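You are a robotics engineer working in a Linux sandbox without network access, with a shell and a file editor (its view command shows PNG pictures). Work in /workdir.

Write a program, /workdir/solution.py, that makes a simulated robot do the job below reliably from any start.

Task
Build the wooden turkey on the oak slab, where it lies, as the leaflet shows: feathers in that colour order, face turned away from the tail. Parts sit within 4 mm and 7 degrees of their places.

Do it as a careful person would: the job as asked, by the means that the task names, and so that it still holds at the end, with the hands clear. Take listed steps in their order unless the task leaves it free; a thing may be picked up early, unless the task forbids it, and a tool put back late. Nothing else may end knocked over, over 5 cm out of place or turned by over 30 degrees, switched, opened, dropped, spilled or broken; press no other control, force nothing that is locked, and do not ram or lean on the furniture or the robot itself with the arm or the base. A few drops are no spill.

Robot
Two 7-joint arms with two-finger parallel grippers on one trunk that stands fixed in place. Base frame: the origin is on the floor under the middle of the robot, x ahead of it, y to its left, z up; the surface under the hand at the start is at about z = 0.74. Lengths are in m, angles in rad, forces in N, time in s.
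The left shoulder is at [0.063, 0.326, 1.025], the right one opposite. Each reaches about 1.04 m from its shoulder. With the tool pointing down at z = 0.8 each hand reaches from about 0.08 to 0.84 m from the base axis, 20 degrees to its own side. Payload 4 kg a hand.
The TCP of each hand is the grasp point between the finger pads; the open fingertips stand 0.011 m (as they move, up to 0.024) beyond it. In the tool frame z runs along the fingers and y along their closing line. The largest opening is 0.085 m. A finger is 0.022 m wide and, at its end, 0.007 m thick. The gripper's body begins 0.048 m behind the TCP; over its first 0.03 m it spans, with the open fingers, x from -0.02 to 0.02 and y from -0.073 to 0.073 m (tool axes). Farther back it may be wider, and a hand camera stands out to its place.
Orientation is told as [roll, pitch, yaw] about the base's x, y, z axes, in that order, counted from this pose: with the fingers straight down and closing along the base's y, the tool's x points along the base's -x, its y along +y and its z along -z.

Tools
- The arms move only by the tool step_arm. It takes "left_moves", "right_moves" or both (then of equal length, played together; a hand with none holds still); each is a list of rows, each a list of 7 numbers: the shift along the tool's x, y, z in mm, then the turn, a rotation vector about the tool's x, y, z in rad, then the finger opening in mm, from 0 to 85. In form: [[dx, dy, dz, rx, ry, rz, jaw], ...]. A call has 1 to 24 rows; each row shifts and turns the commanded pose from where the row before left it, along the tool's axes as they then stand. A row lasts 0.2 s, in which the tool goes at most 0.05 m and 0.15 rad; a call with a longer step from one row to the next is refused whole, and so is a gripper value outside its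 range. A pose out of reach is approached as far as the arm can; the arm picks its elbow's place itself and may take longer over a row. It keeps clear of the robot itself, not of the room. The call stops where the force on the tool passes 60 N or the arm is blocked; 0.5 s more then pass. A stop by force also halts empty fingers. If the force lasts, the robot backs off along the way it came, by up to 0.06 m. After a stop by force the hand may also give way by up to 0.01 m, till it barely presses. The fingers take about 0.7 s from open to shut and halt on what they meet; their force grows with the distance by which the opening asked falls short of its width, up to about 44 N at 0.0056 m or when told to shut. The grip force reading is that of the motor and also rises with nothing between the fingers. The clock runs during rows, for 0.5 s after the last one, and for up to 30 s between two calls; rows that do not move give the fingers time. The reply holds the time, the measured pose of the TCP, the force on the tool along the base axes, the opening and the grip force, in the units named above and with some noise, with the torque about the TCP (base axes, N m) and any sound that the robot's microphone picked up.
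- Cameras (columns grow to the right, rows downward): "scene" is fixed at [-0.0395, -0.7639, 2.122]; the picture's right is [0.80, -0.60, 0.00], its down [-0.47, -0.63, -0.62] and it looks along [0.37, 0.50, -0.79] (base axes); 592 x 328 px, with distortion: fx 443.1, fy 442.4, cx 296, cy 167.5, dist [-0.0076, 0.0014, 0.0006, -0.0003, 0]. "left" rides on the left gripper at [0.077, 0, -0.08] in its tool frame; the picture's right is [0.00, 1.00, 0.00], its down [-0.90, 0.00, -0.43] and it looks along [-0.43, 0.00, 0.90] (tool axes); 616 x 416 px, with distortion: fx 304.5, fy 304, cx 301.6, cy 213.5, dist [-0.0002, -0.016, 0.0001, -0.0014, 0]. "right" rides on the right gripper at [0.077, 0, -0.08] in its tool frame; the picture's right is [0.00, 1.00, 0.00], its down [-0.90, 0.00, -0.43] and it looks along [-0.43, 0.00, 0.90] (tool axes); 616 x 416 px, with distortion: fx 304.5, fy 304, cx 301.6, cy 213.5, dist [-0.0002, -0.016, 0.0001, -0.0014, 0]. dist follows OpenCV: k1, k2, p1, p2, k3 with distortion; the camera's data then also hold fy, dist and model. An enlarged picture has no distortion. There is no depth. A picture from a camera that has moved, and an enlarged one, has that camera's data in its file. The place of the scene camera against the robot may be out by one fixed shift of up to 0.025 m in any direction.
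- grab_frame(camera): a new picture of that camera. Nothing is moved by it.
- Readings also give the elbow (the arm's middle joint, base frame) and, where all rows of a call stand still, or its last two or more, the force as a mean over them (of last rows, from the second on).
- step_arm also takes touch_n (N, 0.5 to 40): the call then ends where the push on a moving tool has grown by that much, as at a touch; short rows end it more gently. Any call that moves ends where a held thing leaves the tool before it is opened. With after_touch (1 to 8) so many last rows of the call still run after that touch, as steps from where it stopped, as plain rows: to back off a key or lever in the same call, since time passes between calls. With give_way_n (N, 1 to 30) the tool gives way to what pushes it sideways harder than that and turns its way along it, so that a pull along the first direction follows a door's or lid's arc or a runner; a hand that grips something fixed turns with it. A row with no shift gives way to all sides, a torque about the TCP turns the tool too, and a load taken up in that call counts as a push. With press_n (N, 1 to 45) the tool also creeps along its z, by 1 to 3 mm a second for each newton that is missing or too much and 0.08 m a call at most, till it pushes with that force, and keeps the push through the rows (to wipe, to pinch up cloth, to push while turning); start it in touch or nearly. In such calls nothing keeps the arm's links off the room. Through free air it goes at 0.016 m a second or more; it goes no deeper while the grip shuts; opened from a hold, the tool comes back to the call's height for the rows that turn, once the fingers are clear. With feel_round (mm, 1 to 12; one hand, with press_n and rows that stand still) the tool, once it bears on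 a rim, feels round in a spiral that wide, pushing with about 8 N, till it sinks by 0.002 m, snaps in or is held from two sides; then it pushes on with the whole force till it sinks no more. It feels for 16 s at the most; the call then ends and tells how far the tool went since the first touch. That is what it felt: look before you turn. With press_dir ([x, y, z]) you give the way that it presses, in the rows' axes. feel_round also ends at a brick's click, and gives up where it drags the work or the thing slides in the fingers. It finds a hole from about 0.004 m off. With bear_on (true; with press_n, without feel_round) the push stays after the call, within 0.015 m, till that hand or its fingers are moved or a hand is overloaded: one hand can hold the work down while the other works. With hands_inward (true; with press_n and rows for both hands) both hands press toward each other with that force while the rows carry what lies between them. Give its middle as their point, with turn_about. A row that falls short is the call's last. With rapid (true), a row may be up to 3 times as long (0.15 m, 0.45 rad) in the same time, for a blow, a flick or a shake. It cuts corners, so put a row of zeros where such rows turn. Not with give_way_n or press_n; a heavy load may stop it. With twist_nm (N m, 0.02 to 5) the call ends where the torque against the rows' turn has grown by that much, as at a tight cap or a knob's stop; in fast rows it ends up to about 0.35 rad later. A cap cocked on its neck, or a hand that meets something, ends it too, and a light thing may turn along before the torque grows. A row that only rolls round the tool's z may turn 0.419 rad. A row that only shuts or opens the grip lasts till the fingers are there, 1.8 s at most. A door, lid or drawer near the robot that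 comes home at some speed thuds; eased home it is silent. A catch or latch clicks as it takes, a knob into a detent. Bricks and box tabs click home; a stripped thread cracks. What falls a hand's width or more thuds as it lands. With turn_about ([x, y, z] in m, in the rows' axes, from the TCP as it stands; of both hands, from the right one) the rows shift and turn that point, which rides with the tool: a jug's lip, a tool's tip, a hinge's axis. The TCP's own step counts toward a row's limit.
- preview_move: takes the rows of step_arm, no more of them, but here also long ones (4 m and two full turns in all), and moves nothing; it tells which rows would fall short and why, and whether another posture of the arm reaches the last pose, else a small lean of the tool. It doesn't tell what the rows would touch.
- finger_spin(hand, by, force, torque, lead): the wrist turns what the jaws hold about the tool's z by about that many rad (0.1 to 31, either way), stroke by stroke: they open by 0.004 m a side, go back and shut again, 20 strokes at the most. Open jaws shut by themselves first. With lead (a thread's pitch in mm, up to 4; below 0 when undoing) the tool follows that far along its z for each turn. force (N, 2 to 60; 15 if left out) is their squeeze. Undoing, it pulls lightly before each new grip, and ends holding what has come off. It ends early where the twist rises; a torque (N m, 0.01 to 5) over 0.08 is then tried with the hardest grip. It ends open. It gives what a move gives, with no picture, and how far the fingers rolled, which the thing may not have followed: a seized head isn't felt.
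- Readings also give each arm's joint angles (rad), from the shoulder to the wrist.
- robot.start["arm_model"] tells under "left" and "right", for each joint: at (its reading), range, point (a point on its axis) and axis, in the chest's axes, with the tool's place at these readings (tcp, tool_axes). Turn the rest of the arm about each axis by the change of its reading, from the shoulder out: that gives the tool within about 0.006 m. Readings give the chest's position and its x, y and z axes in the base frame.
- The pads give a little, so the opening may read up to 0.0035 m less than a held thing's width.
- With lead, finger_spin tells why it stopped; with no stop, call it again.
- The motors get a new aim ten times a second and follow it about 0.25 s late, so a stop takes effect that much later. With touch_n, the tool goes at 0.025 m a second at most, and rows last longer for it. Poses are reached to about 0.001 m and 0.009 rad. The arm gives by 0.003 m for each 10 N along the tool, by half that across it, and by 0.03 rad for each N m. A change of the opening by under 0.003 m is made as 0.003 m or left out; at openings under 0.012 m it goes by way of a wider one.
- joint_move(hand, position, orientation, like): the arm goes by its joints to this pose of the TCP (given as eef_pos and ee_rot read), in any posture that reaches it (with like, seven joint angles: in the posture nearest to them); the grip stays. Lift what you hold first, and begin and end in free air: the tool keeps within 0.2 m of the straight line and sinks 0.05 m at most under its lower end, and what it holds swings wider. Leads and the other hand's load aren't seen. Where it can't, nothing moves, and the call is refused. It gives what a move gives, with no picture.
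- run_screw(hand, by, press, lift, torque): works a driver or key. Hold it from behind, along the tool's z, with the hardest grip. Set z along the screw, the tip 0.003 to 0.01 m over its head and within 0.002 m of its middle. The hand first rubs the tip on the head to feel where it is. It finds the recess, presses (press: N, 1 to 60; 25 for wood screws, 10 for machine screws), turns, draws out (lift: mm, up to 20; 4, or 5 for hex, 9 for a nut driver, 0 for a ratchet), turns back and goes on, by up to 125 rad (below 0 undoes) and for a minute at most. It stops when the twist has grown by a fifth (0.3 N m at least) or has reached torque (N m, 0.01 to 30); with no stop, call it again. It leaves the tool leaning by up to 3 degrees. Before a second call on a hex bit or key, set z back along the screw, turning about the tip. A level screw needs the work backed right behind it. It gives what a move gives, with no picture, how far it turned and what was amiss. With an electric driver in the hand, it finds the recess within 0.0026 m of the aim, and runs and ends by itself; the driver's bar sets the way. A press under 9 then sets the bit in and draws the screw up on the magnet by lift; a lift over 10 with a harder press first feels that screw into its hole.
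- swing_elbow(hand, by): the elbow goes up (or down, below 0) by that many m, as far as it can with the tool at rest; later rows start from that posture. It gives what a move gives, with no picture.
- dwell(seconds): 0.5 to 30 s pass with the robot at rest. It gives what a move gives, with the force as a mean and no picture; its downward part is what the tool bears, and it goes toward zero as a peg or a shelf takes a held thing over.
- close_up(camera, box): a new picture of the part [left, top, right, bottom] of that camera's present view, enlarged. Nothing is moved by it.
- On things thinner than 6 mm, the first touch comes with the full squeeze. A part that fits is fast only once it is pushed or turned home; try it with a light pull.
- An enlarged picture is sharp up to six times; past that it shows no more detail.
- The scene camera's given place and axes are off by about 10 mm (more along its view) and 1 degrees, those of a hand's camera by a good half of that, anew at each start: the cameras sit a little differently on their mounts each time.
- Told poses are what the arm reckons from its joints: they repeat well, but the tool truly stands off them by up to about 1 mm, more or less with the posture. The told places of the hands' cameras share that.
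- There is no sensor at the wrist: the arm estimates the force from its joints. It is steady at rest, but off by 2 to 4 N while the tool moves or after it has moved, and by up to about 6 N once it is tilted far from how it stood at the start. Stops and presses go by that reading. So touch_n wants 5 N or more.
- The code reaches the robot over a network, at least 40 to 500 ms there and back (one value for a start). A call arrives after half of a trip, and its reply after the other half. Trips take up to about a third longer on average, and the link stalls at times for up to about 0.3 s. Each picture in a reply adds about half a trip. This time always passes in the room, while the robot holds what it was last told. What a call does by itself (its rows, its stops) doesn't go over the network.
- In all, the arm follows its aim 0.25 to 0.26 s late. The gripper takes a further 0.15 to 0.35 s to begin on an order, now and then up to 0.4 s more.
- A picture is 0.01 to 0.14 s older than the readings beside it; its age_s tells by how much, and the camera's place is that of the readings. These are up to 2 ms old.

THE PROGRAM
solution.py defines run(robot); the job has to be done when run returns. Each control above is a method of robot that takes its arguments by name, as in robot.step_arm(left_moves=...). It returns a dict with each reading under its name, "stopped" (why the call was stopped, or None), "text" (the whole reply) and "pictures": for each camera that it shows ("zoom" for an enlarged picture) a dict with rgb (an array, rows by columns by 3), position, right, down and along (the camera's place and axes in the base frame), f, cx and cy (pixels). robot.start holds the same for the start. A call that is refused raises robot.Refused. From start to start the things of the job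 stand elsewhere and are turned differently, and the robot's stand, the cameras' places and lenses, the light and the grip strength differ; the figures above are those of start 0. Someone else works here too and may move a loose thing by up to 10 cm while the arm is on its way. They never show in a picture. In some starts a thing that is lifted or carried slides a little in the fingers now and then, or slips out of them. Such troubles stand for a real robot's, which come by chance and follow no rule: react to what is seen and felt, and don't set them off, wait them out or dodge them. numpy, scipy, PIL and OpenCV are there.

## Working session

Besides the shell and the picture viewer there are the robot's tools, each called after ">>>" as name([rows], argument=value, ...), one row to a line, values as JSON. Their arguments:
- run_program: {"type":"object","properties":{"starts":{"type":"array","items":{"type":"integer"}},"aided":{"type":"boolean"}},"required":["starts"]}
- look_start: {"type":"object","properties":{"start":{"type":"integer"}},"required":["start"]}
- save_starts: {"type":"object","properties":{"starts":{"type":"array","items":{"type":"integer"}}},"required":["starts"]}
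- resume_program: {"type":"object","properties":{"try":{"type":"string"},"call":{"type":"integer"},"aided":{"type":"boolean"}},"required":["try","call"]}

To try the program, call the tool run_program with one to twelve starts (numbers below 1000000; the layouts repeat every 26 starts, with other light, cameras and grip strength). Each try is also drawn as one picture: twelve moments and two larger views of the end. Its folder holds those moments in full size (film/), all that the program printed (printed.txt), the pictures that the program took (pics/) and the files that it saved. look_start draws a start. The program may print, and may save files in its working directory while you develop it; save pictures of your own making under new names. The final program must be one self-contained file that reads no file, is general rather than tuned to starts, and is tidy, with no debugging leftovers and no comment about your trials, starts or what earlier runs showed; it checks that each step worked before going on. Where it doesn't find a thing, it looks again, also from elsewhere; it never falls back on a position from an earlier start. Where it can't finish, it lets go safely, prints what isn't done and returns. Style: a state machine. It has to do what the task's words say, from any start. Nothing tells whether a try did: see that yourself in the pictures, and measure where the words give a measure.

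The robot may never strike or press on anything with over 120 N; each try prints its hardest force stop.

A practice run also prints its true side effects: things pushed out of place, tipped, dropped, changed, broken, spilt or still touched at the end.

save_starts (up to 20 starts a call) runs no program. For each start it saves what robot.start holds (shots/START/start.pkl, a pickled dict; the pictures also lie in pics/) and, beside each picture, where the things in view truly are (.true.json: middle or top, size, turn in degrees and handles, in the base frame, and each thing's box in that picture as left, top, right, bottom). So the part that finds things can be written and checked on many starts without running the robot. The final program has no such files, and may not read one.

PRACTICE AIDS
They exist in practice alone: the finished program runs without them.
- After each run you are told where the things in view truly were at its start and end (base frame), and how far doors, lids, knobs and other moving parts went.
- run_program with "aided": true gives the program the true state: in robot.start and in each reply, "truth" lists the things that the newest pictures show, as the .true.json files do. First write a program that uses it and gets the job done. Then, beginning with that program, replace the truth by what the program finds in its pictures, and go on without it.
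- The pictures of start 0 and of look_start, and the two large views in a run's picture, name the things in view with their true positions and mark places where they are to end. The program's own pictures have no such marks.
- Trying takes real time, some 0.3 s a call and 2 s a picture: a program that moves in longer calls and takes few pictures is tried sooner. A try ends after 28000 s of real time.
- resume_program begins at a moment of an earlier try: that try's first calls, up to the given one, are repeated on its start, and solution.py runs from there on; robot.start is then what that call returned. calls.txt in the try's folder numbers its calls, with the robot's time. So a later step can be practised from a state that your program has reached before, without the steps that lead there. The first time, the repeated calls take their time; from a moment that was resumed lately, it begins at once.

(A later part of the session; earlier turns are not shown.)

```bash
cd /workdir; cat src/60_rig.py src/70_find.py
```

```text
# ---------------------------------------------------------------- driving the robot

FAR_PLACES = [(0.22, 0.53, 1.1), (0.25, 0.62, 1.1)]
PARKING_PLACES = [(0.4, 0.42, 1.03), (0.4, 0.55, 1.03), *FAR_PLACES]


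def floats(values):
    return [float(v) for v in values]


class Rig:
    """Moves the arms and takes pictures, and keeps the world's record of the arms up to date."""

    def __init__(self, robot, world):
        self.robot, self.world = robot, world
        self.told = {}

    def note(self, reply, mover, stopped):
        self.told.pop(mover, None)
        for arm in self.world.arms:
            arm.read(reply)
        if stopped:
            mover.aim = mover.pose
        for arm in self.world.arms:
            if arm.load:
                part = arm.load
                part.pose = arm.pose @ arm.hold
                if arm.opening < min(0.5 * arm.grasp.width, 4) or (arm is mover and "left the tool" in str(stopped)):
                    arm.load, part.known = None, False
                    raise Trouble(f"the {part.name} slipped out of the {arm.side} hand")

    def rows(self, arm, poses, **options):
        """Plays one row for each pose. Returns why the arm stopped short, or None."""
        for first in range(0, len(poses), 24):
            rows = []
            for target in poses[first:first + 24]:
                step = log6(inv(arm.aim) @ target)
                rows.append(floats([*step[:3] / MM, *step[3:], arm.jaw]))
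                arm.aim = target
            reply = self.robot.step_arm(**{f"{arm.side}_moves": rows}, **options)
            stopped = reply["stopped"] or ("out of reach" if "short by" in reply["text"] else None)
            self.note(reply, arm, stopped)
            if stopped:
                return stopped
        return None

    def glide(self, arm, poses, speed=1.0, **options):
        """Moves the tool through the poses, at a share of the greatest speed."""
        path = [arm.aim, *poses]
        marks = np.cumsum([0] + [max(np.divide(gap(a, b), (0.045, 0.135))) / speed + 1e-9
                                 for a, b in zip(path, path[1:])])
        strides = np.ones(int(marks[-1]) + 2)
        strides[[0, -1]] = 0.5
        places = np.interp(np.cumsum(strides) / strides.sum() * marks[-1], marks, np.arange(len(path)))
        legs = np.minimum(places.astype(int), len(path) - 2)
        return self.rows(arm, [between(path[i], path[i + 1], place - i) for i, place in zip(legs, places)], **options)

    def move(self, arm, poses, speed=1.0):
        """A glide that has to go through."""
        stopped = self.glide(arm, poses, speed)
        if stopped:
            raise Trouble(f"the {arm.side} arm stopped: {stopped}")
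        if gap(arm.aim, arm.pose)[0] > 2.2 * MM:
            arm.aim = arm.pose

    def steer(self, arm, tool, speed=1.0):
        """Moves to a pose, aiming past it by as much as the joints now lag."""
        lag = log6(inv(arm.pose) @ arm.aim)
        lag /= max(1, np.linalg.norm(lag[:3]) / (3 * MM), np.linalg.norm(lag[3:]) / (1.5 * DEG))
        stopped = self.glide(arm, [tool @ exp6(lag)], speed)
        if stopped:
            raise Trouble(f"the {arm.side} arm stopped: {stopped}")

    def grip(self, arm, opening):
        opening = float(np.clip(opening, 0, WIDEST))
        if opening != arm.jaw:
            arm.jaw = opening
            self.rows(arm, [arm.aim])

    def swing(self, arm, joints, tool, splits=2):
        """Goes to a posture by the joints, in halves if the robot will not do it at once."""
        try:
            reply = self.robot.joint_move(hand=arm.side, position=floats(tool[:3, 3]), like=floats(joints),
                                          orientation=floats(Rotation.from_matrix(tool[:3, :3] @ TOOL_DOWN)
                                                             .as_euler("xyz")))
        except self.robot.Refused as refusal:
            if not splits:
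                raise Trouble(f"the {arm.side} arm refused a move: {refusal}") from refusal
            middle = (arm.joints + joints) / 2
            self.swing(arm, middle, arm.chain.forward(middle[None])[0][0], splits - 1)
            return self.swing(arm, joints, tool, splits - 1)
        arm.aim = tool
        self.note(reply, arm, reply["stopped"])
        if reply["stopped"]:
            raise Trouble(f"the {arm.side} arm stopped: {reply['stopped']}")

    def go_along(self, arm, stops, tool):
        """Follows a route with rows where these keep the planned postures, else by the joints."""
        joints = np.vstack([np.linspace(a, b, int(np.abs(b - a).max() / 0.1) + 2)[1:]
                            for a, b in zip([arm.joints, *stops], stops)])
        bends = np.r_[arm.joints[5], joints[:, 5]]
        arm.trail = [*arm.trail, arm.joints, *stops][-8:]
        if abs(arm.joints[2]) < 0.7 and arm.joints[1] > -0.3 and (bends.min() > 0.3 or bends.max() < -0.3):
            tools = arm.chain.forward(np.vstack([arm.joints, joints]))[0]
            slips = [(true - reckoned)[:3, 3] for true, reckoned in ((arm.aim, tools[0]), (tool, tools[-1]))]
            tools[:, :3, 3] += np.linspace(*slips, len(tools))
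            stopped = self.glide(arm, [*tools[1:-1], tool])
            if stopped and stopped != "out of reach":
                raise Trouble(f"the {arm.side} arm stopped: {stopped}")
            return
        for stop in stops[:-1]:
            self.swing(arm, stop, arm.chain.forward(stop[None])[0][0])
        self.swing(arm, stops[-1], tool)

    def travel(self, arm, joints, tool, stops=None):
        """Goes to a pose in the given posture, round whatever is in the way."""
        if gap(arm.pose, tool)[0] < 0.5 * MM and np.abs(arm.joints - joints).max() < 0.01:
            return
        stops = stops or self.world.route(arm, joints, tool)
        for places in PARKING_PLACES, FAR_PLACES:
            if stops is None:
                self.park(arm.other, arm.things(joints, tool, arm.opening), places)
                stops = self.world.route(arm, joints, tool)
        if stops is None:
            arm.chain.dead_ends.append(joints)
            raise Trouble(f"no free way for the {arm.side} arm")
        self.go_along(arm, stops, tool)
        spare = np.minimum(arm.joints - arm.chain.limits[:, 0], arm.chain.limits[:, 1] - arm.joints)
        if gap(arm.pose, tool)[0] > 5 * MM or np.abs(arm.joints - joints).max() > 0.6 or spare.min() < 0.08:
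            stops = self.world.route(arm, joints, tool) or [joints]
            for stop in stops[:-1]:
                self.swing(arm, stop, arm.chain.forward(stop[None])[0][0])
            self.swing(arm, joints, tool)

    def withdraw(self, arm, keep_clear, places, margin=ROUTE_MARGIN):
        """Takes an arm to one of the places on its own side, away from the given things; False if it cannot."""
        tools = np.array([pose(TOOL_DOWN, (x, arm.sign * y, z)) @ spin(EZ, roll)
                          for x, y, z in places for roll in range(0, 360, 30)])
        joints, cost = arm.chain.follow(tools[:, None], arm.joints)
        things = [*self.world.things(arm.load), *keep_clear]
        cost += 50 * (self.world.room(arm, joints[:, 0], things, tools) < ROUTE_MARGIN)
        for i in np.argsort(cost)[:min(3, np.isfinite(cost).sum())]:
            stops = self.world.route(arm, joints[i, 0], tools[i], margin)
            if stops is not None:
                self.go_along(arm, stops, tools[i])
                return True
        return False

    def park(self, arm, keep_clear=(), places=PARKING_PLACES):
        """Takes an arm out of the way. If it is hemmed in, the other one gives way first."""
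        if not self.withdraw(arm, keep_clear, places):
            self.withdraw(arm.other, (), FAR_PLACES)
            if not any(self.withdraw(arm, keep_clear, places, share * ROUTE_MARGIN) for share in (1, 0.4)):
                raise Trouble("the arms cannot get out of each other's way")

    def keep_side(self, arm, point, distance):
        """Parks an arm unless its hand is that far to its own side of a point."""
        if (arm.pose[1, 3] - point[1]) * arm.sign < distance and arm.pose[1, 3] * arm.sign < 0.4:
            self.park(arm)

    def make_room(self, way):
        """Parks the other arm if it stands in the way."""
        arm = way.arm
        self.keep_side(arm.other, way.path[1, :3, 3], -0.02)
        if self.world.room(arm, way.joints, arm.other.things(), way.path, way.opening).min() < 15 * MM:
            self.park(arm.other, way.swept())

    def view(self, arm, picture):
        told = self.told.setdefault(arm, Frame(camera_pose(picture), doubt(1, 0.1)))
        return View(picture, told, arm.mount, [Thing(hand(arm.opening).jaws, arm.pose), *arm.other.things()], arm.blue)

    def snap(self, arm):
        return self.view(arm, self.robot.grab_frame(camera=arm.side)["pictures"][arm.side])

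    def zoom(self, arm, target, radius):
        """An enlarged picture of the ball round a point."""
        lens, size = arm.picture, np.array(arm.picture["rgb"].shape[1::-1])
        seen = apply(inv(arm.camera), target)
        half = size / size[1] * np.clip(radius * lens["f"] / np.linalg.norm(seen), size[1] / 12, size[1] / 2)
        middle = np.clip(seen[:2] / max(seen[2], 0.01) * lens["f"] + (lens["cx"], lens["cy"]), half, size - half)
        window = [int(v) for v in np.r_[middle - half, middle + half]]
        return self.view(arm, self.robot.close_up(camera=arm.side, box=window)["pictures"]["zoom"])

    def take_viewpoint(self, arm, groups, prefer, **options):
        """Brings an arm's camera to the best viewpoint that it can get to; False if there is none."""
        for _, (tool, joints, _) in zip(range(5), self.world.viewpoints(arm, groups, prefer, **options)):
            stops = self.world.route(arm, joints, tool)
            if stops:
                self.travel(arm, joints, tool, stops)
                return True
        return False


# ---------------------------------------------------------------- finding things

BOARD_CELL = 8 * MM
PATCH_PIXEL = 1.25 * MM
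EDGE_BINS = 8
PART_SPREAD = (0.17, 0.2, 0.5)


def likeness(colours, wanted, spread=(0.13, 0.15, 0.55)):
    return np.exp(-0.5 * (((colours - wanted) / spread) ** 2).sum(-1))


def bluest_place(views):
    """The board's rough pose from where the table looks blue, or None."""
    level = TABLE_TOP + BOARD_THICKNESS
    xs, ys = np.arange(-0.3, 1.5, BOARD_CELL), np.arange(-0.9, 0.9, BOARD_CELL)
    cells = np.stack(np.meshgrid(xs, ys, [level]), -1).reshape(-1, 3)
    near = (np.abs(cells[:, :2] - (0.6, 0)) < (0.35, 0.8)).all(1)
    votes = np.zeros(len(cells))
    for view in views:
        seen = np.nonzero(near)[0]
        seen = seen[view.shows(cells[seen], ())]
        if len(seen) > 300:
            colours = view.colours_at(cells[seen])
            warmth = colours[:, :2].sum(1)
            table = np.median(colours[warmth > np.percentile(warmth, 55)], axis=0)
            votes[seen] += likeness(colours, table - TABLE_COLOUR) - likeness(colours, table)
    votes = np.clip(votes, -1, 1).reshape(len(ys), len(xs)).astype(np.float32)
    reach = np.arange(-56, 57) * BOARD_CELL
    window = np.stack(np.meshgrid(reach, reach, [-1 * MM]), -1).reshape(-1, 3)
    best = (0.0, None)
    for yaw in range(0, 360, 3):
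        points = apply(spin(EZ, -yaw), window)
        off = BOARD.solids[0].heights(points).max(1)
        wood = distance(points + 5 * MM * EZ, [Thing(BOARD, np.eye(4)), Thing(SLAB, np.eye(4))], 2 * MM) < 0
        pattern = np.where((off < 0) & ~wood, 1.0, -1.0 * (off < 40 * MM)).reshape(len(reach), -1)
        score = cv2.filter2D(votes, -1, (pattern / np.abs(pattern).sum()).astype(np.float32))
        row, column = np.unravel_index(score.argmax(), score.shape)
        if score[row, column] > best[0]:
            best = (score[row, column], pose(at=(xs[column], ys[row], level)) @ spin(EZ, yaw))
    return best[1] if best[0] > 0.25 else None


def gradients(image):
    return [cv2.Sobel(image, -1, *order, scale=1 / 8) for order in ((1, 0), (0, 1))]


def hue(colour):
    """The angle of a colour round the white of paper."""
    return np.arctan2(colour[..., 1] - PAPER_COLOUR[1], colour[..., 0] - PAPER_COLOUR[0])


def name_feathers(colours):
    """Shares the feathers' colour names out among seven measured colours."""
    named = hue(np.array([COLOURS[name] for name in FEATHER_COLOURS]))
    return [FEATHER_COLOURS[i] for i in linear_sum_assignment((hue(np.array(colours))[:, None] - named) ** 2)[1]]


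def fits_colour(views, part, others, rivals=()):
    """Whether the pictures show the part's colour, and not one more like that of a rival."""
    tints = [view.tint(apply(part.pose, part.shape.core), others) for view in views]
    tints = [tint for tint in tints if tint is not None]
    if not tints:
        return False
    tint = np.mean(tints, axis=0)
    nearest = min([part, *rivals], key=lambda other: abs(hue(np.array(COLOURS[other.colour])) - hue(tint)))
    return nearest is part and likeness(tint, COLOURS[part.colour], PART_SPREAD) > 0.004


class Evidence:
    """What a picture shows that the known things do not account for."""

    def __init__(self, view, things, printed=()):
        self.view, self.mask = view, view.explained(things, printed)

    def spots(self, world):
        """Places on the table, the board or the slab with unexplained edges over them."""
        change = np.linalg.norm(np.dstack(gradients(self.view.image)), axis=2)
        edges = (change > 2.4 * EDGE_CONTRAST) & (cv2.dilate(self.mask, np.ones((5, 5))) == 0)
        xs, ys = np.arange(-480, 420, 4), np.arange(-660, 660, 4)
        cells = world.ground(apply(world.board.pose, grid(xs, ys, [0]) * MM))
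        pixels = self.view.project(cells + 12 * MM * EZ).reshape(len(xs), len(ys), 2)
        density = sample(cv2.blur(edges.astype(np.float32), (5, 5)), pixels) * self.view.inside(pixels)
        density = cv2.GaussianBlur(density, (0, 0), 4)
        return cells[((density == cv2.dilate(density, np.ones((9, 9)))) & (density > 0.025)).ravel()]

    def layers(self, spot, radius, colour):
        """For a patch round a spot: how much it speaks for an edge in each direction, and for a colour.

        Also gives the map from points onto the patch.
        """
        view = self.view
        scale = apply(inv(view.camera), spot)[2] / view.focal[0] / PATCH_PIXEL
        size = 2 * int(radius / PATCH_PIXEL)
        origin = size / 2 - scale * view.project(spot)

        def cut(image, **border):
            return cv2.warpAffine(image, np.c_[scale * np.eye(2), origin], (size, size), **border)

        image = cv2.GaussianBlur(view.image, (0, 0), 0.4 / scale) if scale < 0.8 else view.image
        dx, dy = gradients(cut(image, borderMode=cv2.BORDER_REPLICATE))
        unseen = cv2.dilate(cut(self.mask, borderValue=1), np.ones((3, 3))) > 0
        angles = np.arange(EDGE_BINS) * np.pi / EDGE_BINS
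        change = np.array([np.linalg.norm(np.cos(a) * dy - np.sin(a) * dx, axis=2) for a in angles])
        most = change.max(0) + 1e-6
        edges = (change / most) ** 6 * most ** 3 / (most ** 3 + (1.6 * EDGE_CONTRAST) ** 3) * ~unseen
        edges = [cv2.blur(cv2.dilate(layer, np.ones((3, 3))), (3, 3)) for layer in edges]
        edges = [np.maximum(layer, 0.3 * unseen) - 0.15 - 0.6 * cv2.blur(layer, (17, 17)) for layer in edges]
        tinted = 0.3 * (likeness(cut(view.colours), COLOURS[colour], PART_SPREAD) - 0.4)
        return np.array([*edges, tinted], np.float32), lambda points: scale * view.project(points) + origin


def edge_bins(pixels, ahead):
    way = ahead - pixels
    return np.round(np.arctan2(way[..., 1], way[..., 0]) / np.pi * EDGE_BINS).astype(int) % EDGE_BINS


def squared(part, hold, opening):
    """The holds into which the pads may have turned and centred a part; first the one that best fits the opening."""
    closing, pinch, found = hold[1, :3], shift(z=fingertip(opening) - 6), []
    for flat in closing, closing * EX, closing * EY, closing * (EY + EZ):
        axis = hold[:3, :3] @ unit(flat)
        angle = np.arccos(min(axis[1], 1)) / DEG
        turned_hold = pinch @ spin(unit(np.cross(axis, EY)), angle) @ inv(pinch) @ hold
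        x, y, z = apply(turned_hold, part.shape.fine_skin).T / MM
        y = y[(np.abs(x) < 11) & (z < fingertip(opening))]
        if len(y) and angle < 55:
            found.append((abs(np.ptp(y) - opening) + 0.03 * angle, shift(y=-(y.min() + y.max()) / 2) @ turned_hold))
    holds = []
    for _, option in sorted(found, key=lambda item: item[0]):
        holds += [option] if all(gap(option, other)[1] > 8 * DEG for other in holds) else []
    return holds or [hold]


def slides(views, world, part, tool, hold):
    """The likeliest poses, unlike each other, to which a held part has slid and turned between the pads."""
    angles, pinch = np.arange(-45, 46, 3), shift(z=15)
    shifts = pose(at=grid(range(-26, 27, 2), [0], range(-20, 31, 2)) * MM)
    poses = tool @ pinch @ shifts @ spin(EY, angles)[:, None] @ inv(pinch) @ hold
    scores = np.zeros(poses.shape[:2]) - np.abs(angles)[:, None] / 90
    for view in views:
        evidence = Evidence(view, world.seen(part))
        layers, onto = evidence.layers(part.centre, 2 * part.shape.radius + 40 * MM, part.colour)
        for score, row in zip(scores, poses):
            edges = part.shape.outline(apply(inv(row[len(row) // 2]), view.camera[:3, 3]))[::2]
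            rim, ahead = onto(apply(row, edges[:, :3])), onto(apply(row, edges[:, :3] + MM * edges[:, 3:6]))
            x, y = np.moveaxis(np.clip(np.round(rim).astype(int), 0, layers.shape[1] - 1), -1, 0)
            score += layers[edge_bins(rim, ahead), y, x].sum(1) / np.sqrt(len(edges))
    poses, scores, best = poses.reshape(-1, 4, 4), scores.ravel(), []
    corners = apply(poses, thin_out(part.shape.corners, 8))
    for _ in range(6):
        best.append(scores.argmax())
        scores[np.linalg.norm(corners - corners[best[-1]], axis=2).max(1) < 6 * MM] = -np.inf
    return list(poses[best])


def search(evidence, part, turns, spot, heights, reach=28 * MM):
    """Scores and rough poses, best first, of a part that lies near a spot in one of the turns."""
    shape = part.shape
    poses = turns @ pose(at=-shape.centre)
    poses = pose(at=spot - np.outer(apply(poses, shape.corners)[..., 2].min(1), EZ)) @ poses
    steps = np.arange(-reach, reach + MM, 2 * PATCH_PIXEL)
    offsets = grid(steps, steps, np.array(heights) * MM)
    pictures = []
    for item in evidence:
        layers, onto = item.layers(spot, 3 * shape.radius + 2 * reach + 25 * MM, part.colour)
        moves = np.round((onto(spot + offsets) - onto(spot)) / 2).astype(int)
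        windows = np.lib.stride_tricks.sliding_window_view(layers, 2 * np.ptp(moves, axis=0)[::-1] + 1, (1, 2))
        sights = (apply(inv(poses), item.view.camera[None, :3, 3])[:, 0] - shape.centre) @ SIGHTS.T
        pictures.append((windows[..., ::2, ::2], onto, moves.min(0), (moves - moves.min(0)).T, sights.argmax(1)))
    scores = np.zeros(len(poses))
    for i, where in enumerate(poses):
        total = 0
        for windows, onto, low, (column, row), sights in pictures:
            rows = shape.sketches[sights[i]]
            rim, ahead, inner = onto(apply(where, np.stack([rows[:, :3], rows[:, :3] + MM * rows[:, 3:6],
                                                            0.4 * shape.centre + 0.6 * rows[:, :3]])))
            bins = edge_bins(rim, ahead)
            x, y = np.clip(np.round(np.r_[rim, inner]).astype(int) + 2 * low, 0, np.array(windows.shape[2:0:-1]) - 1).T
            sums = windows[np.r_[bins, np.full(len(bins), EDGE_BINS)], y, x].sum(0)
            total = total + sums[row, column] / np.sqrt(len(rows))
        scores[i] = total.max() / len(pictures)
        where[:3, 3] += offsets[total.argmax()]
    order = np.argsort(-scores)
    return scores[order], poses[order]


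def best_fit(views, shape, guesses, others, spread):
    """Fits a shape from each of the guesses. Gives the best fit's pose and the share of it that is borne out."""
    best = (-np.inf, guesses[0], 0.0)
    for guess in guesses:
        for view in views:
            view.told.pose = view.told.guess
        thing = Thing(shape, guess, spread)
        refine(views, [thing], others, (3, 2.2, 1.5, 1, 0.6))
        share, count = support(views, thing, others, 0.6)
        merit = (share - 0.45) * np.sqrt(count)
        buried = np.mean(distance(apply(thing.pose, shape.core), others, MM) < -MM)
        if merit > best[0] and count > 1.2 * len(shape.sketches[0]) and buried < 0.25:
            best = (merit, thing.pose, share)
    return best[1:]


def identify(views, world, part, spot, hunches):
    """The pose of a part that lies near a spot, and how well the pictures bear it out."""
    others = [*world.seen(), Thing(ROOM, world.board.pose)]
    evidence = [Evidence(view, world.seen(), [world.stand()]) for view in views]
    spread = doubt(4, 10, pose(at=part.shape.centre))
    guesses = search(evidence, part, part.kind.resting, spot, range(-9, 20, 3))[1][:5]
    where, share = best_fit(views, part.shape, [*guesses, *hunches], others, spread)
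    if share < 0.8:
        guesses = search(evidence, part, part.kind.leaning, spot, range(-40, 25, 4))[1][:12]
        where, share = best_fit(views, part.shape, [where, *guesses], others, spread)
    return where, share
```

```bash
cd /workdir; sed -n 1,416p src/80_machine.py
```

```text
# ---------------------------------------------------------------- the job

MOST_TROUBLES = 12
MOST_DECISIONS = 6
SEEN = 0.5
SIDEWAYS_FORCE = 6.5
HEAD_PLAY = 2.7
STRONG_LEAD, WEAK_LEAD = 3.0, 1.9
# Where a hole is tried, in mm along and across the watching camera's line of sight, along which it judges worst.
TRIALS = np.array([(0, 0), (0, 0), (-0.8, 0), (0.8, 0), (-1.5, 0), (1.5, 0), (0, 0.7), (0, -0.7), (-0.9, 0.7),
                   (0.9, -0.7), (-0.9, -0.7), (0.9, 0.7)])
BOARD_GUESSES = sorted(product(range(-45, 46, 15), range(-30, 31, 15)), key=np.linalg.norm)
OVERVIEWS = [(70, -240), (-150, -200), (150, 0), (50, 250), (220, -300), (0, -480), (-150, 200), (220, 300), (0, 480),
             (-330, -180), (-330, 120), (-200, -480), (-200, 480)]


class State(Enum):
    SURVEY = auto()
    READ = auto()
    SORT = auto()
    CHOOSE = auto()
    LOCATE = auto()
    PICK = auto()
    DECIDE = auto()
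    HAND_OVER = auto()
    CARRY = auto()
    AIM = auto()
    INSERT = auto()
    RELEASE = auto()
    INSPECT = auto()
    RECOVER = auto()
    PUT_DOWN = auto()
    CHECK_BOARD = auto()
    GIVE_UP = auto()
    DONE = auto()


def unlike(turns):
    """A preference for tool turns that, with the given ones, best reveal where the camera is mounted."""
    def prefer(tools, sights, share):
        every = np.concatenate([np.broadcast_to(turns, (len(tools),) + turns.shape), tools[:, None, :3, :3]], 1)
        off = every - every.mean(1, keepdims=True)
        spread_of_turns = np.einsum("nkij,nkil->njl", off, off) + 0.05 * np.eye(3)
        return 6 * np.trace(np.linalg.inv(spread_of_turns), axis1=1, axis2=2) + 6 * (1 - share)
    return prefer


def across(eyes, target):
    """A preference for lines of sight that cross those from the given eyes."""
    earlier = [unit(target - eye) for eye in eyes]
    known = sum((np.eye(3) - np.outer(way, way) for way in earlier), 0.02 * np.eye(3))

    def prefer(tools, sights, share):
        total = known + share[:, None, None] * (np.eye(3) - sights[:, :, None] * sights[:, None, :])
        blur = np.sqrt(np.trace(np.linalg.inv(total), axis1=1, axis2=2))
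        return (7 * blur if earlier else 0) + 12 * (1 - share)
    return prefer


def along(way, weight=18):
    """A preference for lines of sight near one direction."""
    return lambda tools, sights, share: weight * (1 - sights @ unit(way)) + 10 * (1 - share)


def square_to(sight, axis):
    """A preference for lines of sight at right angles both to another one and to an axis."""
    way = unit(np.cross(sight, axis))
    return lambda tools, sights, share: 30 * (1 - np.abs(sights @ way)) + 12 * (1 - share)


def patch(frame, x, y, z):
    """Nine points that span x by y mm at a height in a frame."""
    return apply(frame, grid((-x / 2, 0, x / 2), (-y / 2, 0, y / 2), [z]) * MM)


def hold_doubt(arm, mm, degrees):
    """How a held part may have slid: mostly in the plane of the pads and round the closing line."""
    rocks = 1.5 + arm.grasp.cost
    return doubt((mm, 1.5, mm), (min(rocks, degrees), degrees, min(rocks, degrees)), inv(arm.hold))


class Builder:
    """The state machine. Each state is a method that returns the next state."""

    def __init__(self, robot):
        self.robot, self.world = robot, World(robot.start)
        self.rig = Rig(robot, self.world)
        self.part = self.way = None
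        self.troubles, self.misses, self.decisions, self.inspections = Counter(), 0, 0, 0
        self.failed, self.glimpses = None, []

    def run(self):
        state = State.SURVEY
        while state is not State.DONE:
            try:
                state = getattr(self, state.name.lower())()
            except Exception as trouble:
                state = self.troubled(state, trouble)
        if not self.world.parts:
            print("not done: the whole turkey")
        for part in self.world.parts:
            if not part.seated:
                print(f"not done: the {part.name}")

    def troubled(self, state, trouble):
        """Notes what went wrong, so that the next try is made differently, and picks the next state."""
        print(f"{state.name.lower()}: {trouble}")
        self.troubles[self.part] += 1
        self.decisions = 0
        self.world.shunned += [arm.camera[:3, 3] for arm in self.world.arms]
        if self.way:
            self.world.mishaps.append((self.part, getattr(self.way, "take", self.way).grasp))
        if state is State.GIVE_UP:
            return State.DONE
        if state is not State.RECOVER:
            self.failed = state
        return State.RECOVER if self.troubles[self.part] < MOST_TROUBLES + 3 else State.GIVE_UP

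    @property
    def holder(self):
        return next((arm for arm in self.world.arms if arm.load), None)

    def nearer(self, point):
        """The arms that hold nothing, the nearer to a point first."""
        arms = [arm for arm in self.world.arms if not arm.load]
        return sorted(arms, key=lambda arm: np.linalg.norm(arm.chain.shoulder - point))

    def look_at(self, points, prefer, **options):
        """Brings a free hand's camera to where it sees the points, and returns that arm."""
        for arm in self.nearer(points.mean(0)):
            self.rig.keep_side(arm.other, points.mean(0), 0.25)
            if self.rig.take_viewpoint(arm, [points], prefer, **options):
                return arm
        raise OutOfSight("no place to look from")

    def from_front(self, side):
        """A preference for lines of sight onto the turkey's front, slanted so much to the left."""
        return along(self.world.slab.pose[:3, :3] @ (1, side, -0.9), 90)

    def find_board(self, views):
        """The board's rough pose, from the views and a picture of the whole scene."""
        scene = self.robot.grab_frame(camera="scene")["pictures"]["scene"]
        arms = [thing for arm in self.world.arms for thing in arm.things()]
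        where = bluest_place([*views, View(scene, Frame(camera_pose(scene)), Frame(np.eye(4)), arms)])
        if where is None:
            raise Trouble("the board is not in sight")
        return where

    @staticmethod
    def place_board(views, where, least):
        """The board's exact pose: a fit, from guesses round the rough one, that every view of it bears out."""
        for x, y in BOARD_GUESSES:
            for view in views:
                view.told.pose, view.mount.pose = view.told.guess, view.mount.guess
            both = Thing(BOARD_AND_SLAB, where @ shift(x, y), doubt((15, 15, 2), (0.05, 0.05, 2)))
            refine(views, [both], blurs=(14, 10, 7, 5, 3.5, 2.5, 1.7, 1.2, 0.8, 0.5))
            shares, counts = np.array([support([view], both, blur=0.8) for view in views]).T
            if shares[counts > counts.max() / 3].min(initial=1) > least and counts.any():
                return both.pose
        raise Trouble("the board is not where it seemed to be")

    def survey(self):
        """Finds the board and, from several views of it, how the hands' cameras sit."""
        world, rig = self.world, self.rig
        for arm in world.arms:
            arm.mount.put(np.eye(4), doubt(5, 0.6))
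        views = [rig.snap(arm) for arm in world.arms]
        where = self.find_board(views)
        world.board, world.slab = Thing(BOARD, where), Thing(SLAB, where)
        world.leaflet = Thing(LEAFLET, where @ LEAFLET_PLACE)
        for arm in world.right, world.left:
            turns = [arm.pose[:3, :3]]
            for _ in range(3):
                rig.take_viewpoint(arm, [patch(where, 130, 170, 33)], unlike(np.array(turns)), lowest=40)
                turns.append(arm.pose[:3, :3])
                views.append(rig.snap(arm))
            if arm is world.right:
                rig.park(arm)
        world.board.pose = world.slab.pose = self.place_board(views, where, 0.6)
        top = apply(world.board.pose, grid(np.arange(-95, 190, 15), np.arange(-370, 370, 15), [0.2]) * MM)
        for arm in world.arms:
            arm.mount.put(arm.mount.pose)
            tints = [view.tint(top, world.seen()) for view in views if view.mount is arm.mount]
            arm.blue = arm.blue + np.median([tint for tint in tints if tint is not None], axis=0)
        return State.READ

    def read(self):
        """Reads the order of the feathers' colours off the leaflet."""
        world, leaflet = self.world, self.world.leaflet
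        face = leaflet.pose @ spin(EY, -90)
        arm = self.look_at(patch(face, 200, 300, 15), along(-face[:3, 2]), ranges=(0.42, 0.5))
        view = self.rig.snap(arm)
        leaflet.put(world.board.pose @ LEAFLET_PLACE, doubt((20, 25, 5), (1, 2, 3), spin(EY, -30)))
        refine([view], [leaflet], blurs=(18, 13, 9, 6, 4, 2.5, 1.5, 1))
        if support([view], leaflet, blur=1)[0] < 0.5:
            raise Trouble("the leaflet is not clearly seen")
        view = self.rig.zoom(arm, apply(leaflet.pose, PRINTED_FEATHERS[3]), 90 * MM)
        refine([view], [leaflet], blurs=(4, 3, 2, 1, 0.6))
        dots = PRINTED_FEATHERS[:, None] + grid([0], range(-2, 3), range(-2, 3)) * MM
        trials = apply(leaflet.pose, dots + grid([0], range(-4, 5), range(-4, 5))[:, None, None] * MM)
        if not view.shows(trials.reshape(-1, 3), ()).all():
            raise Trouble("the leaflet's feathers are hidden")
        colours = view.colours_at(trials)
        tints = np.median(colours[colours[..., 2].mean((1, 2)).argmin()], axis=1)
        world.parts = parts_in_order(world.slab, name_feathers(tints))
        return State.SORT

    def sort(self):
        """Takes the racks' contents for granted until each is picked, and tells the feathers by colour."""
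        world, board = self.world, self.world.board.pose
        racked = [Thing(FEATHER.shape, board @ place) for place in FEATHER_RACK]
        arm = self.look_at(patch(board @ shift(5, 260), 120, 180, 80), along(board[:3, :3] @ (1, 0, -1.2)),
                           ranges=(0.3, 0.38), lowest=46)
        view = self.rig.snap(arm)
        tints = [view.tint(apply(feather.pose, FEATHER.shape.core), racked[:i] + racked[i + 1:])
                 for i, feather in enumerate(racked)]
        if any(tint is None for tint in tints):
            raise Trouble("a feather is hidden")
        places = [*zip(name_feathers(tints), FEATHER_RACK), ("tail", TAIL_RACK), *(("wing", r) for r in WING_RACK)]
        for colour, place in places:
            part = next(part for part in world.parts if part.colour == colour and not part.known)
            part.put(board @ place)
            part.known = True
        return State.CHOOSE

    def choose(self):
        self.way, self.decisions = None, 0
        if not all(part.known for part in self.world.parts):
            return State.LOCATE
        self.part = next((part for part in self.world.parts if not part.seated), None)
        return State.PICK if self.part else State.INSPECT

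    def locate(self):
        """Searches the table for the parts whose places are not known, first where they were last.

        A doubtful glimpse of a part counts only when the whole search has shown nothing better.
        """
        world, self.glimpses = self.world, []
        lost = [part for part in world.parts if not part.known and part.pose[:3, 3].any()]
        for part in lost:
            if part is self.part and (part.misfit()[0] < 90 * MM or self.troubles[part] > 2):
                seats = [part.goal @ shift(z=share * part.kind.travel) for share in (0, 0.5, 1)]
                self.examine(part, apply(part.goal, part.shape.centre), [*seats, part.pose])
        missing = [part for part in world.parts if not part.known]
        if not missing:
            return State.CHOOSE
        places = [world.ground(part.centre[None])[0] for part in lost if not part.known]
        places += [apply(world.board.pose, np.array([x, y, 0]) * MM) for x, y in OVERVIEWS]
        leads, tried = [], []

        def follow_up(least, count):
            for score, part, centre in sorted(leads, key=lambda lead: -lead[0]):
                taken = [other.centre for other in missing if other.known] + [at for p, at in tried if p is part]
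                fresh = not part.known and all(np.linalg.norm(centre - at) > 35 * MM for at in taken)
                if score > least and fresh and count:
                    tried.append((part, centre))
                    with suppress(OutOfSight):
                        self.examine(part, centre)
                    count -= 1
            return all(part.known for part in missing)

        for i, place in enumerate(places):
            with suppress(OutOfSight):
                leads += self.overlook(place, [part for part in missing if not part.known])
            if follow_up(STRONG_LEAD, len(missing) + 1) or (i % 3 == 2 and follow_up(WEAK_LEAD, 2)):
                return State.CHOOSE
        follow_up(0, 6)
        for _, part, where in sorted(self.glimpses, key=lambda glimpse: -glimpse[0]):
            if not part.known:
                self.found(part, where)
        if all(part.known for part in missing):
            return State.CHOOSE
        raise Trouble("not found: " + ", ".join(part.name for part in missing if not part.known))

    def overlook(self, place, parts):
        """Looks down on a place. Gives a score, the part and its centre for each spot at which one may be."""
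        world, leads = self.world, []
        arm = self.look_at(patch(pose(at=place), 160, 200, 45), along(-EZ), ranges=(0.34, 0.44), lowest=46)
        evidence = Evidence(self.rig.snap(arm), world.seen(), [world.stand()])
        for part, spot in product(parts, evidence.spots(world)):
            scores, poses = search([evidence], part, part.kind.resting, spot, (0, 14))
            leads.append((scores[0], part, apply(poses[0], part.shape.centre)))
        return leads

    def examine(self, part, centre, hunches=()):
        """Looks closely at a place, from two or three sides; notes the part if it is there, or a glimpse of it."""
        world, views = self.world, []
        points = centre + 12 * MM * all_ways(20) + 6 * MM * EZ
        for side in (-0.7, 0.7, 0):
            prefer = self.from_front(side) if hunches else across([view.camera[:3, 3] for view in views], centre)
            arm = self.look_at(points, prefer, lowest=33)
            views.append(self.rig.zoom(arm, centre, part.shape.radius + 35 * MM))
            if len(views) > 1:
                where, share = identify(views, world, part, world.ground(centre[None])[0], hunches)
                double = Part(part.name, part.kind, part.colour, part.host, np.eye(4))
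                double.put(where)
                rivals = [other for other in world.parts if other.kind is part.kind and not other.known]
                if share < 0.5 or not fits_colour(views, double, world.seen(), rivals):
                    return
                if share > (0.76 if len(views) == 2 else 0.7):
                    self.found(part, where)
                    return
        if share > 0.6:
            self.glimpses.append((share, part, where))

    def found(self, part, where):
        part.put(where)
        part.judge(True)
        if not part.seated:
            self.world.settle(part)

    def pick(self):
        """Takes the next part, after a last look at it from just behind the grasp."""
        world, rig, part = self.world, self.rig, self.part
        holds = world.picks(part)
        part.known = bool(holds)
        way = self.way = world.plan(part, holds)[0]
        arm, planned = way.arm, part.pose
        rig.make_room(way)
        rig.grip(arm, way.opening)
        rig.travel(arm, way.joints[0], way.path[0])
        views = self.look_from([arm], part.centre, part.shape.radius + 12 * MM)
        upright, foot = planned[2, 2] > 0.99, shift(z=8)
        part.put(planned, doubt(2, 2.5, foot) if upright else doubt(2, 1.5, pose(at=part.shape.centre)))
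        leans = [planned @ foot @ spin(EY, angle) @ inv(foot) for angle in (-3, 3) if upright]
        share = fit(views, [part], world.seen(), (1.5, 3), leans)[0]
        if share < (0.55 if fits_colour(views, part, world.seen(part)) else 0.8):
            part.known = False
            raise Trouble(f"the {part.name} is not where it was")
        if upright:
            part.pose = pose(at=(part.pose @ foot)[:3, 3]) @ plumb(part.pose) @ inv(foot)
        else:
            world.settle(part)
        self.take(way, part.pose @ inv(planned) @ way.path[1] @ shift(z=0 if upright else 1.5))
        stopped = rig.glide(arm, [lift_of(part) @ arm.aim], 0.25)
        if stopped:
            raise Trouble(f"the {part.name} does not come free: {stopped}")
        return State.DECIDE

    def take(self, way, tool):
        """Goes in to a grasp and shuts the hand on the part."""
        rig, arm, part = self.rig, way.arm, self.part
        rig.move(arm, [tool @ shift(z=-40)], 0.5)
        if rig.glide(arm, [tool @ shift(z=-6)], 0.12, touch_n=12):
            raise Trouble(f"the fingers met something on the way to the {part.name}")
        rig.steer(arm, tool, 0.1)
        rig.grip(arm, 0)
        if not max(way.grasp.width - 6, 2.5) < arm.opening < way.grasp.width + 4:
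            raise Trouble(f"the fingers shut to {arm.opening:.1f} mm on the {part.name}")
        arm.load, arm.grasp, arm.hold = part, way.grasp, inv(arm.pose) @ part.pose

    def see_hold(self, arm, views, *hosts):
        """Fits the held part and any host to the pictures; gives the shares of them that these bear out."""
        world, part = self.world, arm.load
        holds = squared(part, arm.hold, arm.opening)
        first = arm.hold if gap(arm.hold, holds[0])[1] < 3 * DEG and hosts else holds[0]
        part.put(arm.pose @ first, hold_doubt(arm, 3, 5) if len(views) > 1 else hold_doubt(arm, 2, 3))
        guesses = (guess for hold in holds[:2] for guess in slides(views, world, part, arm.pose, hold))
        shares = fit(views, [part, *hosts], world.seen(), guesses=guesses, odds=1.2)
        arm.hold = inv(arm.pose) @ part.pose if shares[0] > SEEN else first
        part.pose = arm.pose @ arm.hold
        return shares

    def look_from(self, arms, target, radius):
        """Enlarged pictures by the arms' cameras. The first is taken as true, since its arm is to move."""
        views = [self.rig.zoom(arm, target, radius) for arm in arms]
        for view, trust in zip(views, (None, doubt(2, 0.15))):
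            view.told.put(view.told.guess, trust)
        return views

    def decide(self):
        """Sees how the part sits in the hand, and chooses between seating it and handing it over."""
        arm, part = self.holder, self.part
        self.decisions += 1
        if self.decisions > MOST_DECISIONS:
            raise Trouble(f"the {part.name} gets no nearer to its place")
        self.see_hold(arm, self.look_from([arm], part.centre, part.shape.radius + 12 * MM))
        grasp = Grasp(inv(arm.hold), arm.grasp.width, arm.grasp.cost)
        self.way = self.world.plan(part, [Way(arm, grasp, arm.pose[None], arm.joints[None], 0, 0)])[1]
        return State.HAND_OVER if isinstance(self.way, Meeting) else State.CARRY

    def hand_over(self):
        rig, part, give, take = self.rig, self.part, self.way.give, self.way.take
        giver, taker = give.arm, take.arm
        rig.make_room(give)
        rig.travel(giver, give.joints[0], give.path[0])
        rig.grip(taker, take.opening)
        rig.travel(taker, take.joints[0], take.path[0])
        if self.see_hold(giver, self.look_from((taker, giver), part.centre, part.shape.radius + 20 * MM))[0] < SEEN:
            raise Trouble(f"the {part.name} is not clearly seen in the hand")
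        tool = part.pose @ take.grasp.tool
        if gap(tool, take.path[1])[0] > 7 * MM or gap(tool, take.path[1])[1] > 7 * DEG:
            return State.DECIDE
        self.take(take, tool)
        giver.load = None
        rig.grip(giver, give.opening)
        rig.move(giver, [giver.aim @ shift(z=-STANDOFF)], 0.3)
        return State.DECIDE

    def carry(self):
        """Brings the part over its place, and the other hand's camera to where it sees the joint."""
        rig, way, part = self.rig, self.way, self.part
        arm = way.arm
        rig.make_room(way)
        rig.travel(arm, way.joints[2], way.path[2])
        self.misses = 0
        entry, near = part.goal @ shift(z=part.kind.travel), self.tool_for(APPROACH / 2)
        screens = [Thing(part.shape, near @ arm.hold), Thing(hand(arm.opening).shape, near)]
        skin = apply(screens[0].pose, part.shape.skin)
        groups = [apply(entry, np.c_[ring(5, 7, 12), np.ones(13)] * MM), skin[part.shape.skin[:, 2] < 12 * MM], skin]
        prefer = square_to((entry - arm.camera)[:3, 3], entry[:3, 2])
        if not rig.take_viewpoint(arm.other, groups, prefer, keep_clear=way.swept(), screens=screens):
            rig.park(arm.other)
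            raise Trouble(f"no place from which to watch the {part.name}")
        return State.AIM
```

```bash
cd /workdir; sed -n 498,630p src/80_machine.py
```

```text
    def release(self):
        """Lets go, backs off and checks that the part stays; the hat first rights the head, should that nod."""
        rig, arm, part, host = self.rig, self.holder, self.part, self.part.host
        rig.glide(arm, [arm.pose], 0.05)
        if part.kind is HAT and host.pose[:3, 2] @ host.goal[:3, 0] < -1 * DEG:
            self.creep(arm, self.tip_error() + HEAD_PLAY * EX)
            host.pose = host.goal
        arm.load = None
        rig.grip(arm, self.way.opening)
        rig.move(arm, [arm.aim @ shift(z=-STANDOFF)], 0.25)
        part.judge(self.see_joint(arm)[0] > SEEN)
        if not part.seated:
            raise Trouble(f"the {part.name} is not in its place")
        self.world.start_afresh()
        return State.CHOOSE

    def inspect(self):
        """Looks the whole turkey over from two sides, and takes the hands away if all is well."""
        world, rig, views = self.world, self.rig, []
        self.part, self.inspections = None, self.inspections + 1
        middle = apply(world.slab.pose, np.array([0, 0, 0.12]))
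        for side in (-0.7, 0.7):
            arm = self.look_at(middle + 0.05 * all_ways(20), self.from_front(side), ranges=(0.32, 0.38))
            views.append(rig.zoom(arm, middle, 135 * MM))
        for thing in [world.slab, *world.parts]:
            thing.put(thing.pose, doubt(1, 0.1) if thing is world.slab else doubt(1.5, 1.5))
        shares = fit(views, [world.slab, *world.parts], world.seen(), (1.2, 2.5))[1:]
        for part, share in zip(world.parts, shares):
            part.judge(share > 0.3)
        loose = [part for part in world.parts if not part.seated]
        if loose and self.inspections < 3 and not any(part.seated and part.host in loose for part in world.parts):
            return State.CHOOSE
        for arm in world.arms:
            rig.park(arm)
        return State.DONE

    def recover(self):
        """Gets both hands clear of what they are near, and goes on from where that leaves things."""
        count = self.troubles[self.part]
        for arm in sorted(self.world.arms, key=lambda arm: arm.load is not None):
            self.back_off(arm)
        if self.holder:
            return State.PUT_DOWN if count >= MOST_TROUBLES or count % 5 == 0 else State.DECIDE
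        if count >= MOST_TROUBLES:
            return State.GIVE_UP
        if self.failed in (State.SURVEY, State.READ, State.SORT):
            for arm in self.world.arms:
                self.rig.park(arm)
            return self.failed
        return State.CHECK_BOARD

    def back_off(self, arm):
        """Draws a held part clear, or else lets go of it; draws an empty hand back."""
        world, rig, part = self.world, self.rig, arm.load
        arm.aim = arm.pose
        if part:
            if distance(apply(part.pose, part.shape.skin), world.things(part), FAR).min() > 8 * MM:
                return
            if not rig.glide(arm, [lift_of(part) @ arm.aim], 0.2, touch_n=25):
                return
            arm.load, part.known = None, False
        if arm.jaw == 0:
            rig.grip(arm, arm.opening + 10)
        near = world.things() + arm.other.things() + [part for part in world.parts if not part.known]
        if world.board and hand_room(arm.pose, arm.opening, near) < 12 * MM:
            rig.glide(arm, [arm.aim @ shift(z=-STANDOFF)], 0.25, touch_n=25)
            if self.part and not self.holder and not self.part.seated:
                self.part.known = False

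    def put_down(self):
        """Lowers the held part onto a free spot and lets go of it."""
        world, rig, arm, part = self.world, self.rig, self.holder, self.holder.load
        spots = world.ground(apply(world.board.pose, grid((-160, 140), range(-400, 401, 50), [0]) * MM))
        free = distance(spots + 35 * MM * EZ, [world.stand(), world.slab,
                                               *(p for p in world.parts if p.known and p is not part)], 0.12)
        tools = pose(TOOL_DOWN) @ ALL_ROUND[::3]
        lowest = np.minimum(apply(tools @ arm.hold, part.shape.corners)[..., 2].min(1), -25 * MM)
        tools = pose(at=spots[:, None] + np.outer(40 * MM - lowest, EZ)) @ tools
        joints, cost = arm.chain.follow(tools.reshape(-1, 1, 4, 4), arm.joints)
        cost = cost - 150 * np.repeat(free, tools.shape[1])
        rig.park(arm.other)
        for i in np.argsort(cost)[:6]:
            if np.isfinite(cost[i]) and world.route(arm, joints[i, 0], tools.reshape(-1, 4, 4)[i]):
                rig.travel(arm, joints[i, 0], tools.reshape(-1, 4, 4)[i])
                break
        self.let_go(arm)
        return State.RECOVER

    def let_go(self, arm):
        """Lowers a hand until it or its load touches something, and opens it there."""
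        part, arm.load = arm.load, None
        part.known = False
        drop = arm.pose[2, 3] - self.world.ground(arm.pose[None, :3, 3])[0, 2] - 25 * MM
        self.rig.glide(arm, [pose(at=-drop * EZ) @ arm.aim], 0.1, touch_n=6)
        part.pose = arm.pose @ arm.hold
        self.rig.grip(arm, arm.opening + 25)
        self.rig.glide(arm, [arm.aim @ shift(z=-STANDOFF)], 0.25, touch_n=25)

    def check_board(self):
        """Sees whether the board or the slab has been moved, and moves what stands on them along."""
        world, rig = self.world, self.rig
        board, slab = world.board.pose, world.slab.pose
        arm = self.look_at(patch(slab @ shift(-30), 110, 200, 33), along(-EZ), ranges=(0.36, 0.44), lowest=46)
        views = [rig.snap(arm)]
        views[0].told.put(views[0].told.guess)
        for thing in world.board, world.slab:
            thing.put(thing.pose, doubt((10, 10, 0.3), (0.05, 0.05, 2)))
        if min(fit(views, [world.board, world.slab], world.seen(), (1.5, 4, 10))) < 0.5:
            world.board.put(board)
            world.slab.put(slab)
            world.board.pose = world.slab.pose = self.place_board(views, self.find_board(views), 0.45)
        for part in world.parts:
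            if part.seated:
                part.pose = world.slab.pose @ inv(slab) @ part.pose
            elif BOARD.solids[0].heights(apply(inv(board), part.centre) * (1, 1, 0)).max() < MM:
                part.pose = world.board.pose @ inv(board) @ part.pose
        return State.CHOOSE

    def give_up(self):
        if self.holder:
            self.let_go(self.holder)
        for arm in self.world.arms:
            self.rig.park(arm)
        return State.DONE


def run(robot):
    Builder(robot).run()
```

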